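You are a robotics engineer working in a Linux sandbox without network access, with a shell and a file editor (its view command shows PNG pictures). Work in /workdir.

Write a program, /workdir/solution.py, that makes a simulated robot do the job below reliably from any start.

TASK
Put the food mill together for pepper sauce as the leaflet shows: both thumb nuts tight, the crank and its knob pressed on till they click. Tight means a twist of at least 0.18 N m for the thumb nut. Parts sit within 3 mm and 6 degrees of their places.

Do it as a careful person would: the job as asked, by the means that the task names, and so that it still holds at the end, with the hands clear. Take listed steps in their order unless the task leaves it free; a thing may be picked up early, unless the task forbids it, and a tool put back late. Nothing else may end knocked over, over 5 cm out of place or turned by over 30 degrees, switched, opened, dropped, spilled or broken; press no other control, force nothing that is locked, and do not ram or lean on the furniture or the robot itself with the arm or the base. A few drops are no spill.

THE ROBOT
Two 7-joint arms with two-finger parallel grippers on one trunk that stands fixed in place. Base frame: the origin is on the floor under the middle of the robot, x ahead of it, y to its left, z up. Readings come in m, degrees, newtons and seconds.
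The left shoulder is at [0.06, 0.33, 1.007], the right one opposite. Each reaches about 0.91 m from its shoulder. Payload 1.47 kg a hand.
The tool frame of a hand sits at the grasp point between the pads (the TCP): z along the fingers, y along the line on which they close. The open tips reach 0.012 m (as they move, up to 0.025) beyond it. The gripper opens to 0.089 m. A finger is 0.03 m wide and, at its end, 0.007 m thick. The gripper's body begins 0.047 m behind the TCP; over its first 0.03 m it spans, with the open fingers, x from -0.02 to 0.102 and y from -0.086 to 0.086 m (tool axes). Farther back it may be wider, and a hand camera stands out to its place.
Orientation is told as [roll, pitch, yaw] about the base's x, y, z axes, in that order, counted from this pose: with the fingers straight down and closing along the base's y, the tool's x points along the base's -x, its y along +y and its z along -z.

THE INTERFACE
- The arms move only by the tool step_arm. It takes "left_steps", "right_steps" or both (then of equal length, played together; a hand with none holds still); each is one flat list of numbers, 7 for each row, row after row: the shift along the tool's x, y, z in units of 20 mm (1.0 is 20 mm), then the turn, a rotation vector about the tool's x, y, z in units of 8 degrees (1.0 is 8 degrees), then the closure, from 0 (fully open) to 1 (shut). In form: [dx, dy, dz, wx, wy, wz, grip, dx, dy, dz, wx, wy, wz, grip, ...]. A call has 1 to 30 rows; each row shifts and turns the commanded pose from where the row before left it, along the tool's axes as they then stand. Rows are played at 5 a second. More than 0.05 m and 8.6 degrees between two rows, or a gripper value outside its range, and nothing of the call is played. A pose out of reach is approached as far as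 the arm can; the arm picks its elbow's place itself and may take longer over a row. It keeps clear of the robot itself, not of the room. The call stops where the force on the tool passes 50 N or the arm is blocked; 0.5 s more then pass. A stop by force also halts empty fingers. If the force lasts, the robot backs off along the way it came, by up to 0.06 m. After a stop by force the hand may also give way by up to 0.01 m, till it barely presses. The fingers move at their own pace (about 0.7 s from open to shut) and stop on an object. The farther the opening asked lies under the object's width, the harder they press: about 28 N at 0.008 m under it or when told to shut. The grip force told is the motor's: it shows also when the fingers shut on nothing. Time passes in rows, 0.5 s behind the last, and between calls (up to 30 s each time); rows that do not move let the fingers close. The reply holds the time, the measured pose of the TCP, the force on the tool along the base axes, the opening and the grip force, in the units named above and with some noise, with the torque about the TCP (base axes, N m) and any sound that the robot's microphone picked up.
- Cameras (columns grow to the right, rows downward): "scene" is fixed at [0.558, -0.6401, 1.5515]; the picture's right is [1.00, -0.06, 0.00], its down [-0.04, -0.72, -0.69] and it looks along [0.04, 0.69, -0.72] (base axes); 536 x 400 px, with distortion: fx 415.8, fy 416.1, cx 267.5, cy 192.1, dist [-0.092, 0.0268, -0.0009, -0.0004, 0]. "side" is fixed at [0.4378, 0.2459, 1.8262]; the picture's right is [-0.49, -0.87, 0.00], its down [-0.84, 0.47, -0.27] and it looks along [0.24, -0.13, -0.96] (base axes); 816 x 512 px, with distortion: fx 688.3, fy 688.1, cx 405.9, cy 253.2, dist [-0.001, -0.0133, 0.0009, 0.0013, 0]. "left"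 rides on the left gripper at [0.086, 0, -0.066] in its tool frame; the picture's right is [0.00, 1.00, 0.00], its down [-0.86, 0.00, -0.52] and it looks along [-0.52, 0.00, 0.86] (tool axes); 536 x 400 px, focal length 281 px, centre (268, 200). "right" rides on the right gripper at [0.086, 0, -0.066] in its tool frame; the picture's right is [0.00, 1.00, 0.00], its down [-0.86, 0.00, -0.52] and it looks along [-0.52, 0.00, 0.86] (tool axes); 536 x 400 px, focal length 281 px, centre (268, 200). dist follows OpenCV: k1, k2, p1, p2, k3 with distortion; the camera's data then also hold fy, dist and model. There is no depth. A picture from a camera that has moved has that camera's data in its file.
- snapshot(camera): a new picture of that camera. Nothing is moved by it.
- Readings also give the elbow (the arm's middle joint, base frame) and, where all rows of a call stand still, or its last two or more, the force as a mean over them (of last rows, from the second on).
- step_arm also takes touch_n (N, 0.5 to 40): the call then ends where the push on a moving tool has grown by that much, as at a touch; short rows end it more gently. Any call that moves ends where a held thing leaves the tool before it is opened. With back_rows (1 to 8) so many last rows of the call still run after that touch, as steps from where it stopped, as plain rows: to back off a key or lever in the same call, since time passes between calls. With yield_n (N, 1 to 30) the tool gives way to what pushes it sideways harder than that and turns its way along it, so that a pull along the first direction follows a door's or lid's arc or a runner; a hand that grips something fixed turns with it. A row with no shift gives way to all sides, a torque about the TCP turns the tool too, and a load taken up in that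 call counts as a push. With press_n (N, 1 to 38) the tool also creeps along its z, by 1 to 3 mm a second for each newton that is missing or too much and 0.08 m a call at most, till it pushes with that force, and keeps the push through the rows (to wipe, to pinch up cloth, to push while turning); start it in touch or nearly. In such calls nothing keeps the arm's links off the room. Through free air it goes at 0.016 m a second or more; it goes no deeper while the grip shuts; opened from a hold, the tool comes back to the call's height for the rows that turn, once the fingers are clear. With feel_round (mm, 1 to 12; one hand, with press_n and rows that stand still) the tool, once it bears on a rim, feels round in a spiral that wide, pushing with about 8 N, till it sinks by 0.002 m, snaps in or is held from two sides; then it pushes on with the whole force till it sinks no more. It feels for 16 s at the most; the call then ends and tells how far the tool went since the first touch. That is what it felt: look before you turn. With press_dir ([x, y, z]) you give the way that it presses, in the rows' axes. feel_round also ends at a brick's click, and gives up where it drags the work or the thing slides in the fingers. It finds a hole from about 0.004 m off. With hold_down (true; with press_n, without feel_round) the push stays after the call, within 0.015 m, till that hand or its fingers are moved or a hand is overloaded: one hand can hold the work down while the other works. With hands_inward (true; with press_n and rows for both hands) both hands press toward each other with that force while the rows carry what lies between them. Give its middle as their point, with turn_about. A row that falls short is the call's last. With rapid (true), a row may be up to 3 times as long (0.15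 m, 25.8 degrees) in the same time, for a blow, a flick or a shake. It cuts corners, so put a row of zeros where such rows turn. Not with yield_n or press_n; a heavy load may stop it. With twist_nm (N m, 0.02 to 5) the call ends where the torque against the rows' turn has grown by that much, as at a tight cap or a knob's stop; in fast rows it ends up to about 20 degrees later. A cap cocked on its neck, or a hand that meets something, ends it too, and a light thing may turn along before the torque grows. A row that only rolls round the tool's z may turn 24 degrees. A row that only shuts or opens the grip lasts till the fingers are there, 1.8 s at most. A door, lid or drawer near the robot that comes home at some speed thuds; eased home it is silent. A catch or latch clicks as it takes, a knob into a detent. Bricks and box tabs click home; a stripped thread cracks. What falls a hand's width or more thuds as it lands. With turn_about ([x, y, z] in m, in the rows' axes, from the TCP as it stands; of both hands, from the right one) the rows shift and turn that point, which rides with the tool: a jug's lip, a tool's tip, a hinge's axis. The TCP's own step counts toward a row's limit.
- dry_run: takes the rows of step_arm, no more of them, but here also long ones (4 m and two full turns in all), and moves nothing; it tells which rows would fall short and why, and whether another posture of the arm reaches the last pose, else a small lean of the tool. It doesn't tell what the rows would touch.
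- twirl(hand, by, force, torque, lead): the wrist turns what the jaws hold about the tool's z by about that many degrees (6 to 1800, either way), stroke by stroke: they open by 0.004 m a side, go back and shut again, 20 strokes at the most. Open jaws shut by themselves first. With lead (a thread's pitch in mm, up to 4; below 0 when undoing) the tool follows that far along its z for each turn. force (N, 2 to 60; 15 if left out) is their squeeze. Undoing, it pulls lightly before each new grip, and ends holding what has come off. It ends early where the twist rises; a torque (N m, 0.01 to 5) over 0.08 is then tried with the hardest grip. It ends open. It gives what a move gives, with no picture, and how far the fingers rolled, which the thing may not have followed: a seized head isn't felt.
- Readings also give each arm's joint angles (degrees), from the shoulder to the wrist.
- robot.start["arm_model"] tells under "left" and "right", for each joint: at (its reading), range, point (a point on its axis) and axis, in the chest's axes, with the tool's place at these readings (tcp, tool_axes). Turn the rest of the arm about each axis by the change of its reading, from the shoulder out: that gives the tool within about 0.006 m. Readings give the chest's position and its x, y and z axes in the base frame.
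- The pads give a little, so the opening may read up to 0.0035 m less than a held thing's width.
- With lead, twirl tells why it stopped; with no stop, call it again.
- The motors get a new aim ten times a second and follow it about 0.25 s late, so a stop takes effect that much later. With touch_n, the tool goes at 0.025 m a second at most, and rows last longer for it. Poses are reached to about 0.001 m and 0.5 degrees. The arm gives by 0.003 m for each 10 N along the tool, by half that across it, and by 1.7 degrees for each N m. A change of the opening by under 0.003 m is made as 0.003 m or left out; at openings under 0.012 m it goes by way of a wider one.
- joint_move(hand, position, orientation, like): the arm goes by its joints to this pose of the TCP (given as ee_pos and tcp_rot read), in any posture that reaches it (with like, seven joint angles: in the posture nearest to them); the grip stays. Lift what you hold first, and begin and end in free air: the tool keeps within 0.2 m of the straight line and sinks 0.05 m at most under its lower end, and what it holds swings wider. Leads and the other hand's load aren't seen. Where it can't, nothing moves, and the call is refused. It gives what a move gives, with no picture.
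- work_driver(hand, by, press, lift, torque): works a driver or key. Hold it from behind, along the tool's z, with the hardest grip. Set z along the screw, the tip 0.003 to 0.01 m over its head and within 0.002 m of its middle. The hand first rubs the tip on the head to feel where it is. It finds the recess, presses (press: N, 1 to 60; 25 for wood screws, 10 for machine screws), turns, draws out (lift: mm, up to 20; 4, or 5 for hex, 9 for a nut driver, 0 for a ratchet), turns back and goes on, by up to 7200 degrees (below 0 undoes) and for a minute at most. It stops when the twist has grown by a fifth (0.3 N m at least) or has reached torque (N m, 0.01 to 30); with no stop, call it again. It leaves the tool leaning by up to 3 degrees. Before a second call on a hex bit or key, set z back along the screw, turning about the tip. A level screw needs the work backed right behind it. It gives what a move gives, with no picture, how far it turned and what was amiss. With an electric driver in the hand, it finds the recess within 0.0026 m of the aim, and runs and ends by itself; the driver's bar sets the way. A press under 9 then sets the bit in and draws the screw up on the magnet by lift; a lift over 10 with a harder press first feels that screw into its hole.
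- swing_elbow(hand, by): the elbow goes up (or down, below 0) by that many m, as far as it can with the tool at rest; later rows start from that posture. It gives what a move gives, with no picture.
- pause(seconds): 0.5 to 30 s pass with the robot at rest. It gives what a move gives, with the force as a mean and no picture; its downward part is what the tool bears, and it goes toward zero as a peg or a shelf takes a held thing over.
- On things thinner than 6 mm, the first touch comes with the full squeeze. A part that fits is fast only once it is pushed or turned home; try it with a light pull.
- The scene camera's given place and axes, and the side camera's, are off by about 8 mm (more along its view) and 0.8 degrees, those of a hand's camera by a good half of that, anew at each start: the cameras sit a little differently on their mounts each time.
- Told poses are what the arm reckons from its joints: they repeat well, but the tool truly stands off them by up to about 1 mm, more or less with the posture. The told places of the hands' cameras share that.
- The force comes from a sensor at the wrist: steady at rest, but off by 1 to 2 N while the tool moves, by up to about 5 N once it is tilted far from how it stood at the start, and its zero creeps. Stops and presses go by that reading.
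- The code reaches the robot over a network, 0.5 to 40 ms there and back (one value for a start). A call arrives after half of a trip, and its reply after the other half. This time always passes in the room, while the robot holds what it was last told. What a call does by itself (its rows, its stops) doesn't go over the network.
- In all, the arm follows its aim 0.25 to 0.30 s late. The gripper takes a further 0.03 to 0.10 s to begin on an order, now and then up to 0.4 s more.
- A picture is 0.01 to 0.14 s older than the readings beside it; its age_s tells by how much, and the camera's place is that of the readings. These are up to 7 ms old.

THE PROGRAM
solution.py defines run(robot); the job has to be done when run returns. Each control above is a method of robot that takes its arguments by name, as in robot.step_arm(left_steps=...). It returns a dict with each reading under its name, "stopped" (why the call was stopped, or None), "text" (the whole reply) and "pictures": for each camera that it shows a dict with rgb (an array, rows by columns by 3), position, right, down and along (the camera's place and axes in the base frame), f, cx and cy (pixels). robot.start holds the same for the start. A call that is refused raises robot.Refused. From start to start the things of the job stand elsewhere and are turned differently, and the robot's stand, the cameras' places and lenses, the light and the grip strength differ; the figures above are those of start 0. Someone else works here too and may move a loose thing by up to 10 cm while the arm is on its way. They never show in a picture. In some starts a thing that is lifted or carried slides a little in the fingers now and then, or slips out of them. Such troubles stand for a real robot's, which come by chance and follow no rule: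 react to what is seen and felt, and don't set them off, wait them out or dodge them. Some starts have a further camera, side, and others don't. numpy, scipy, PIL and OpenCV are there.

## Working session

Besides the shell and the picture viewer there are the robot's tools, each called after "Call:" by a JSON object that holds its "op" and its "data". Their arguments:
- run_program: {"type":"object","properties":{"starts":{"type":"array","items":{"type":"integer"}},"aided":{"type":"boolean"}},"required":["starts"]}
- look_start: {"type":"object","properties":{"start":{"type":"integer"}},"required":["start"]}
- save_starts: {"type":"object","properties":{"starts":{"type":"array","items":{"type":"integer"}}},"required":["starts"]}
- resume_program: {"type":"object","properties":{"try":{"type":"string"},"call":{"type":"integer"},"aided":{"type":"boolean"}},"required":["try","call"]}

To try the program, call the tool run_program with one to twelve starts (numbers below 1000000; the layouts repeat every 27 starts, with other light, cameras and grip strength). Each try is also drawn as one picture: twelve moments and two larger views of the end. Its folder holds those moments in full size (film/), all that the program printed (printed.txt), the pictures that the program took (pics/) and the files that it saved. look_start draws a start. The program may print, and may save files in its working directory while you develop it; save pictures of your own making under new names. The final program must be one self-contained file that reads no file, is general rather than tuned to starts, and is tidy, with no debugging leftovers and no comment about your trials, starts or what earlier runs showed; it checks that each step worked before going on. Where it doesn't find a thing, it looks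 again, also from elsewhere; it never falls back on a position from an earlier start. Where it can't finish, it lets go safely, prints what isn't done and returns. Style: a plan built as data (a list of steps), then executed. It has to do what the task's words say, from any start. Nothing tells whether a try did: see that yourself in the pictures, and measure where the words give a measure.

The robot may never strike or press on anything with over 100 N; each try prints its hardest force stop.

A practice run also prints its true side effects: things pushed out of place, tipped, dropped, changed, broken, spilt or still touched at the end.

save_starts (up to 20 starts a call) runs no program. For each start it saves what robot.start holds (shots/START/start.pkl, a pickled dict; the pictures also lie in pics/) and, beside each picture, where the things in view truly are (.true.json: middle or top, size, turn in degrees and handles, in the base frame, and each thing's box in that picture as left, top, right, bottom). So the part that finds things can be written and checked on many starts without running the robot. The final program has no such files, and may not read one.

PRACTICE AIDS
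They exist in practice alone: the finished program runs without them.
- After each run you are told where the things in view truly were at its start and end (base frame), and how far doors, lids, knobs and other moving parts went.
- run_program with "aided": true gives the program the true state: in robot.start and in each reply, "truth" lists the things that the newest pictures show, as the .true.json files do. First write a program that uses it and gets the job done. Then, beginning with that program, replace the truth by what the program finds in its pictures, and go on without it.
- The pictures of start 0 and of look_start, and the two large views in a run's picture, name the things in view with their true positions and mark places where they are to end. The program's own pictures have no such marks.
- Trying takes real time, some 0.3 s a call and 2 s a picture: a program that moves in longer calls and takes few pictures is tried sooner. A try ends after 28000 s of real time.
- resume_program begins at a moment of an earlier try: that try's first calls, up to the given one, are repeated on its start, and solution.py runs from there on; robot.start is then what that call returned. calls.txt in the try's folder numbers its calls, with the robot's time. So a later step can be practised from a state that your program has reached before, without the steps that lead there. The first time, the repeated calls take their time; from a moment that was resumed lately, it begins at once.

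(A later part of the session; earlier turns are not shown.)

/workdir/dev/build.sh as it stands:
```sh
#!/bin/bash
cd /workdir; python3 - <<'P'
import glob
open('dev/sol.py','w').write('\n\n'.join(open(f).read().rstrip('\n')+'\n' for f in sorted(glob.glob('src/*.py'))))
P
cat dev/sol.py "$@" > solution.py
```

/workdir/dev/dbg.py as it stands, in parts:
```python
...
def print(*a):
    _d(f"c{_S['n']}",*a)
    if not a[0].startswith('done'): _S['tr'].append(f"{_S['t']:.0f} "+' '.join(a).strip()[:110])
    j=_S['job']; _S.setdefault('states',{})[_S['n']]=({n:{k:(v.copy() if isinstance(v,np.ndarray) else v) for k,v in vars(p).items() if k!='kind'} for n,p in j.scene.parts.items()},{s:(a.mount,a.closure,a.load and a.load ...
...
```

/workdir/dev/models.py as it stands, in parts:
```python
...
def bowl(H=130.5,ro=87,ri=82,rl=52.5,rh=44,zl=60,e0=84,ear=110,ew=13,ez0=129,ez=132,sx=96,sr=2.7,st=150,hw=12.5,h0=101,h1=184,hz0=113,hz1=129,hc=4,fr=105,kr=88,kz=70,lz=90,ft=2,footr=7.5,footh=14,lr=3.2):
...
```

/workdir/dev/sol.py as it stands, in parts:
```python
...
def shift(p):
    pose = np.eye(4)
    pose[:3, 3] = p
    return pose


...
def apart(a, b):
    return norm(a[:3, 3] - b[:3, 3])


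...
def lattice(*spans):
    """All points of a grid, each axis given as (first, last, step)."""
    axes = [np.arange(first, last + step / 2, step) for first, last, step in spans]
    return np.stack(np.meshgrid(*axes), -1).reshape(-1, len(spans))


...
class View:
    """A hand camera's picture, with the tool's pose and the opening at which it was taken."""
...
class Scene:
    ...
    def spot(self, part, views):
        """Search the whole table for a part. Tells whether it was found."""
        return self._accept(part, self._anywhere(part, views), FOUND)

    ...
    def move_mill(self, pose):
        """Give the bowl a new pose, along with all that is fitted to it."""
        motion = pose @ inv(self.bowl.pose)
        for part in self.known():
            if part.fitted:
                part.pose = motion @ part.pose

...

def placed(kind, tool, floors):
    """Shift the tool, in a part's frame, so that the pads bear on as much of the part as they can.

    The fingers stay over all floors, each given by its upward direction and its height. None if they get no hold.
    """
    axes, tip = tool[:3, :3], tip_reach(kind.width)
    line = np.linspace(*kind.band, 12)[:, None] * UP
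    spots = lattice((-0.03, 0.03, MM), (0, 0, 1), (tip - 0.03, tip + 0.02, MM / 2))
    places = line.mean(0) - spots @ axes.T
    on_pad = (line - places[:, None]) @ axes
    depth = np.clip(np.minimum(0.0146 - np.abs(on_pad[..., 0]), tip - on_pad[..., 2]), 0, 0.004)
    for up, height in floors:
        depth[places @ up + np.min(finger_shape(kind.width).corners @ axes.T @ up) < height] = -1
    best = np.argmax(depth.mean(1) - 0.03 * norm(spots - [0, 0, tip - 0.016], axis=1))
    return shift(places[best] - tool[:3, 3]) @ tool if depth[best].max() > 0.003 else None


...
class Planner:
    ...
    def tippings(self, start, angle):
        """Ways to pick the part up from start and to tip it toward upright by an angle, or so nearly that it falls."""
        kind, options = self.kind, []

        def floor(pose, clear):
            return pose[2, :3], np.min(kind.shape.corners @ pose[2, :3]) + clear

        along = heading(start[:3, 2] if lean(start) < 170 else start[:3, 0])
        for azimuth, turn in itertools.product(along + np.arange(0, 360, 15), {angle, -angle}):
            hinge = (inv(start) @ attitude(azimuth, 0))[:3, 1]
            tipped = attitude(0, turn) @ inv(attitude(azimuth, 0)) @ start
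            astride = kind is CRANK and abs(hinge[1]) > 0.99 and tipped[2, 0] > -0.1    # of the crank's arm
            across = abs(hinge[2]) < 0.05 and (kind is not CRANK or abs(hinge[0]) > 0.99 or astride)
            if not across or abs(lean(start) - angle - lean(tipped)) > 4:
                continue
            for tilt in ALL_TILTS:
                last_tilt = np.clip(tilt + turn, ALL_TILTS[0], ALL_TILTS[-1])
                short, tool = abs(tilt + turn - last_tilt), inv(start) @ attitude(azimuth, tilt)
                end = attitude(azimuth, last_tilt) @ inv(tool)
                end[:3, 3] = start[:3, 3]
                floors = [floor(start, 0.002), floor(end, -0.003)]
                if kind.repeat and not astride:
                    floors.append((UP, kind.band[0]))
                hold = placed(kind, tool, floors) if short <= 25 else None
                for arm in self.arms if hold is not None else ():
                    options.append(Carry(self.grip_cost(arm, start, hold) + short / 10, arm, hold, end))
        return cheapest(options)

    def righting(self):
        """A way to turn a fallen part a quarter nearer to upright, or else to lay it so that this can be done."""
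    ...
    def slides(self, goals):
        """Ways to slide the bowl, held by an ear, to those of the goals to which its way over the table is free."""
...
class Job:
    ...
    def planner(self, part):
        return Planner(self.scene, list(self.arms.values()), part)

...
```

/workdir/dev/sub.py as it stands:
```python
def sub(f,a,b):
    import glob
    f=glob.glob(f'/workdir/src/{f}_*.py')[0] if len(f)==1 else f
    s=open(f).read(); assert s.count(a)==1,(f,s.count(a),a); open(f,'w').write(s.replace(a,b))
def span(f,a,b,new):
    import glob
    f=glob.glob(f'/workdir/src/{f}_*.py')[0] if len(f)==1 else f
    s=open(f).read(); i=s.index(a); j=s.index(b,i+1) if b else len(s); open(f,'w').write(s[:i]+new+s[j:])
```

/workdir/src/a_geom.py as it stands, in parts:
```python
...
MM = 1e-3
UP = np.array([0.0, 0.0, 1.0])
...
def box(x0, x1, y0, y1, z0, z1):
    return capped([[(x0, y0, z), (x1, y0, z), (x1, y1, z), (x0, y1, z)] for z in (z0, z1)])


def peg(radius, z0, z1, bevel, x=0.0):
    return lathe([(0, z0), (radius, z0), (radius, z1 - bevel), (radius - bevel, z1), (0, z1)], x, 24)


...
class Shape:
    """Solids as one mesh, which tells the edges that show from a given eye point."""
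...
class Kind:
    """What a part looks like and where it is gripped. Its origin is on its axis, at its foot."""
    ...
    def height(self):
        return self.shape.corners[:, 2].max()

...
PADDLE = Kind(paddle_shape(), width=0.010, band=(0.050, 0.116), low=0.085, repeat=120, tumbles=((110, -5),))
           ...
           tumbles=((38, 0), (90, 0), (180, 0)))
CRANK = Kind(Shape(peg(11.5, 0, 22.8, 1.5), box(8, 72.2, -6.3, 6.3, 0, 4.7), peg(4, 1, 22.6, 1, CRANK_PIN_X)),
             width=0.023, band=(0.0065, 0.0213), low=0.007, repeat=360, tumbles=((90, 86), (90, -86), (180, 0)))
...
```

View /workdir/runs/022_start19/film.png

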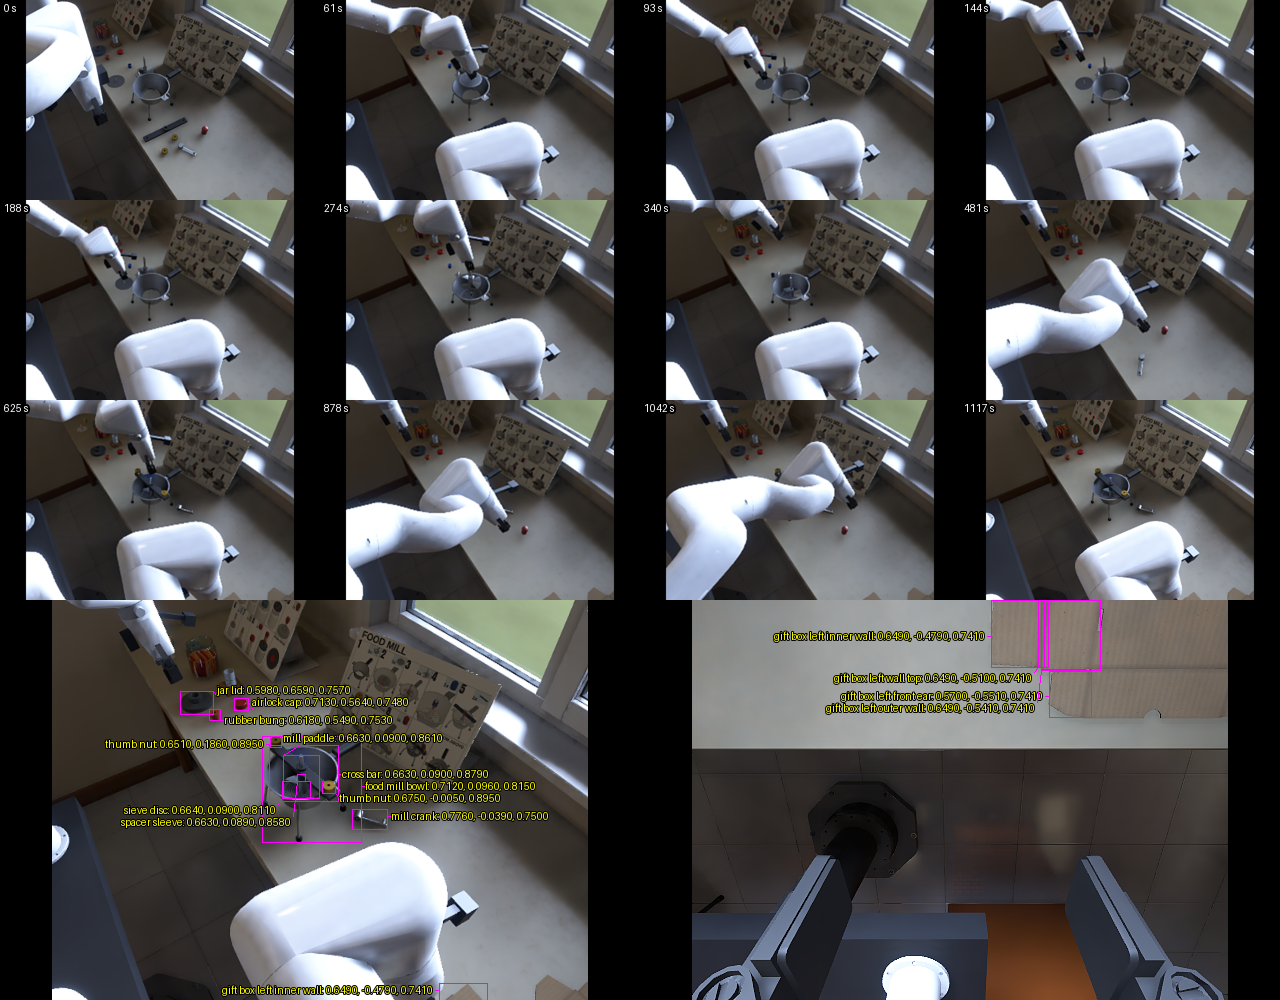

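```bash
cd /workdir && cat dev/t5.py; cat > /tmp/t6.py <<'E'
import sys,pickle,time; sys.path.insert(0,'/workdir/dev')
from sol import *
class R: pass
def load(folder,call,start):
    r=R(); r.start=pickle.load(open(f'/workdir/shots/{start}/start.pkl','rb')); r.start.setdefault('stopped',None); r.start.setdefault('text','')
    j=Job(r); parts,arms=pickle.load(open(f'/workdir/runs/{folder}/states.pkl','rb'))[call]
    for n,v in parts.items(): vars(j.scene.parts[n]).update(v)
    return j
if __name__=='__main__':
  for folder,call,st,vi in (('022_start19',313,19,86),('022_start20',806,20,162)):
    j=load(folder,call,st); log=pickle.load(open(f'/workdir/runs/{folder}/log.pkl','rb'))
    views=[View(v['pic'],v['opening'],v['mount']) for v in log[vi-4:vi+1]]
    c=j.scene.parts['crank']; print(j.scene.spot(c,views)); print(np.round(c.pose,3))
    pickle.dump(c.pose,open(f'/tmp/crank{st}.pkl','wb'))
    start=j.scene.bowl.pose
    goals = [shift(move) @ start for move in sorted(lattice((-0.12, 0, 0.04), (-0.24, 0.24, 0.04), (0, 0, 1)), key=norm)]
    least = max(apart(start, c.pose) + 0.02, 0.15)
    sl=list(j.planner(j.scene.bowl).slides(g for g in goals if apart(g,c.pose)>least))
    print(len(sl),[np.round((s.goal-start)[:2,3],2).tolist() for s in sl])
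    j.scene.move_mill(shift([0,.24,0])@start); p=j.planner(c)
    print(len(p.tippings(c.pose,90)),len(p.tippings(c.pose,0)),p.righting() is not None)
E
python3 /tmp/t6.py
```

```text
"""Monte Carlo: can a fallen part be got at?  t5.py n seed"""
from t4 import *
import collections
rng=np.random.default_rng(int(sys.argv[2])); order=[s.arguments[0] for s in PLAN if s.action is Job.put]; C=collections.Counter()
for k in range(int(sys.argv[1])):
    s=rng.integers(27); name=rng.choice(sys.argv[3:] or ['sleeve','left nut','right nut','crank','knob']); j=job_for(s); j.mill_place=j.scene.bowl.pose
    for n in order[:order.index(name)]:
        p=j.scene.parts[n]; p.pose=j.seat_pose(p,p.pose); p.fitted=True
    p=j.scene.parts[name]; kind=p.kind; a,b=p.pose[:3,3].copy(),j.scene.bowl.pose[:3,3]
    rests=[(0,0),*kind.tumbles]; tip,side=rests[rng.integers(len(rests))]
    low=np.concatenate([apply(o.pose,o.kind.shape.skin(.004)) for o in j.scene.known(but=p)]); low=low[low[:,2]<TABLE+.03]
    while True:
        place=a+(b-a)*rng.uniform(0,.7)+rng.normal(size=3)*[.06,.06,0]
        pose=on_table(kind,shift(place)@yaw(rng.uniform(0,360))@spin([0,tip,0])@yaw(-side)); P=apply(pose,kind.shape.skin(.006))
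        if P[:,0].min()>.51 and P[:,0].max()<.88 and norm(P[:,None,:2]-low[None,:,:2],axis=2).min()>.003: break
    p.pose=pose; p.strayed=True; out=[]; t=time.time(); res='LOOP'
    for _ in range(8):
        c=j.next_move(p)
        if not c:
            try: c=j.room_for(p)
            except Trouble: res='FAIL'; break
            out.append(f"slide{c.arm.side[0]}{np.round((c.goal-j.scene.bowl.pose)[:2,3]*100).astype(int)}"); j.scene.move_mill(c.goal); continue
        if not c.detour: res='ok'; break
        out.append(f"{c.arm.side[0]}{tilt_of(p.pose@c.grip):.0f}>{tilt_of(c.goal@c.grip):.0f}:L{lean(c.goal):.0f}"); p.pose=settled(kind,c.goal)
    if res=='ok' and any('slide' in o for o in out):
        p.pose=c.goal; p.fitted=True
        if not list(j.planner(j.scene.bowl).slides([j.mill_place])): out.append('NOBACK')
    C[res]+=1
    print(res,s,name,tip,f"{heading(pose[:3,2]) if 0<tip<180 else 0:.0f}",np.round(place[:2],2),np.round((place-b)[:2]*100).astype(int),*out,f'{time.time()-t:.0f}s',flush=True)
print(C)
True
[[ 0.611 -0.043  0.791  0.749]
 [-0.789  0.055  0.612 -0.022]
 [-0.07  -0.998  0.     0.751]
 [ 0.     0.     0.     1.   ]]
13 [[-0.04, 0.0], [0.0, 0.04], [-0.04, 0.04], [0.0, 0.08], [-0.04, 0.08], [0.0, 0.12], [-0.04, 0.12], [0.0, 0.16], [-0.04, 0.16], [0.0, 0.2], [-0.04, 0.2], [0.0, 0.24], [-0.04, 0.24]]
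0 0 False
True
[[ 0.568 -0.04   0.822  0.739]
 [-0.82   0.057  0.57  -0.025]
 [-0.07  -0.998  0.     0.751]
 [ 0.     0.     0.     1.   ]]
13 [[-0.04, 0.0], [0.0, 0.04], [-0.04, 0.04], [0.0, 0.08], [-0.04, 0.08], [0.0, 0.12], [-0.04, 0.12], [0.0, 0.16], [-0.04, 0.16], [0.0, 0.2], [-0.04, 0.2], [0.0, 0.24], [-0.04, 0.24]]
0 0 False
```

```bash
cd /workdir && python3 - <<'E'
import sys; sys.path.insert(0,'dev')
from sub import *
sub('e','''def placed(kind, tool, floors):''','''def placed(kind, tool, floors, avoid=()):''')
sub('e','''    The fingers stay over all floors, each given by its upward direction and its height. None if they get no hold.
''','''    The fingers stay over all floors, each given by its upward direction and its height, and off the points
    to avoid. None if they get no hold.
''')
sub('e','''    best = np.argmax(depth.mean(1)''','''    for point in avoid:
        x, _, z = ((point - places) @ axes).T
        depth[(np.abs(x) < 0.018) & (z < tip + 0.003)] = -1
    best = np.argmax(depth.mean(1)''')
sub('e','''                if kind.repeat and not astride:
                    floors.append((UP, kind.band[0]))
                hold = placed(kind, tool, floors) if short <= 25 else None''','''                if kind is PADDLE:
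                    floors.append((UP, kind.band[0]))
                avoid = CRANK_ARM.reshape(-1, 3) * MM if kind is CRANK and not astride else ()
                hold = placed(kind, tool, floors, avoid) if short <= 25 else None''')
sub('a','''CRANK = Kind(Shape(peg(11.5, 0, 22.8, 1.5), box(8, 72.2, -6.3, 6.3, 0, 4.7), peg''','''CRANK_ARM = box(8, 72.2, -6.3, 6.3, 0, 4.7)
CRANK = Kind(Shape(peg(11.5, 0, 22.8, 1.5), CRANK_ARM, peg''')
E
bash dev/build.sh dev/dbg.py dev/drop.py; python3 /tmp/t6.py | grep -v "^ *\[" | cut -c1-60; nproc; cd dev; for k in 1 2 3; do (timeout 500 python3 t5.py 30 $k crank > /tmp/mc$k.txt 2>&1 &) ; done; sleep 200; cat /tmp/mc?.txt | grep -v "^ok" ; cat /tmp/mc?.txt | wc -l
```

```text
True
13 [[-0.04, 0.0], [0.0, 0.04], [-0.04, 0.04], [0.0, 0.08], [
0 3 True
True
13 [[-0.04, 0.0], [0.0, 0.04], [-0.04, 0.04], [0.0, 0.08], [
0 4 True
2
FAIL 3 crank 90 -58 [ 0.66 -0.14] [ -3 -23] 7s
FAIL 25 crank 90 83 [ 0.68 -0.17] [  0 -26] 4s
FAIL 14 crank 90 -87 [ 0.77 -0.07] [  7 -18] 7s
FAIL 12 crank 180 0 [ 0.8  -0.26] [ 13 -35] 5s
Counter({'ok': 26, 'FAIL': 4})
FAIL 22 crank 0 0 [0.65 0.09] [-8  1] 0s
FAIL 18 crank 0 0 [0.63 0.06] [-3 -3] 0s
FAIL 25 crank 180 0 [ 0.74 -0.16] [  6 -25] 6s
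Counter({'ok': 27, 'FAIL': 3})
FAIL 6 crank 90 75 [ 0.68 -0.13] [  3 -24] 2s
FAIL 25 crank 180 0 [ 0.69 -0.09] [  1 -18] 7s
FAIL 1 crank 90 -160 [ 0.68 -0.09] [ -1 -19] 4s
FAIL 1 crank 180 0 [ 0.65 -0.09] [ -4 -18] 7s
Counter({'ok': 26, 'FAIL': 4})
93
```

```bash
cd /workdir && bash dev/build.sh dev/dbg.py && python3 -c "import solution"
```

```text
(no output)
```

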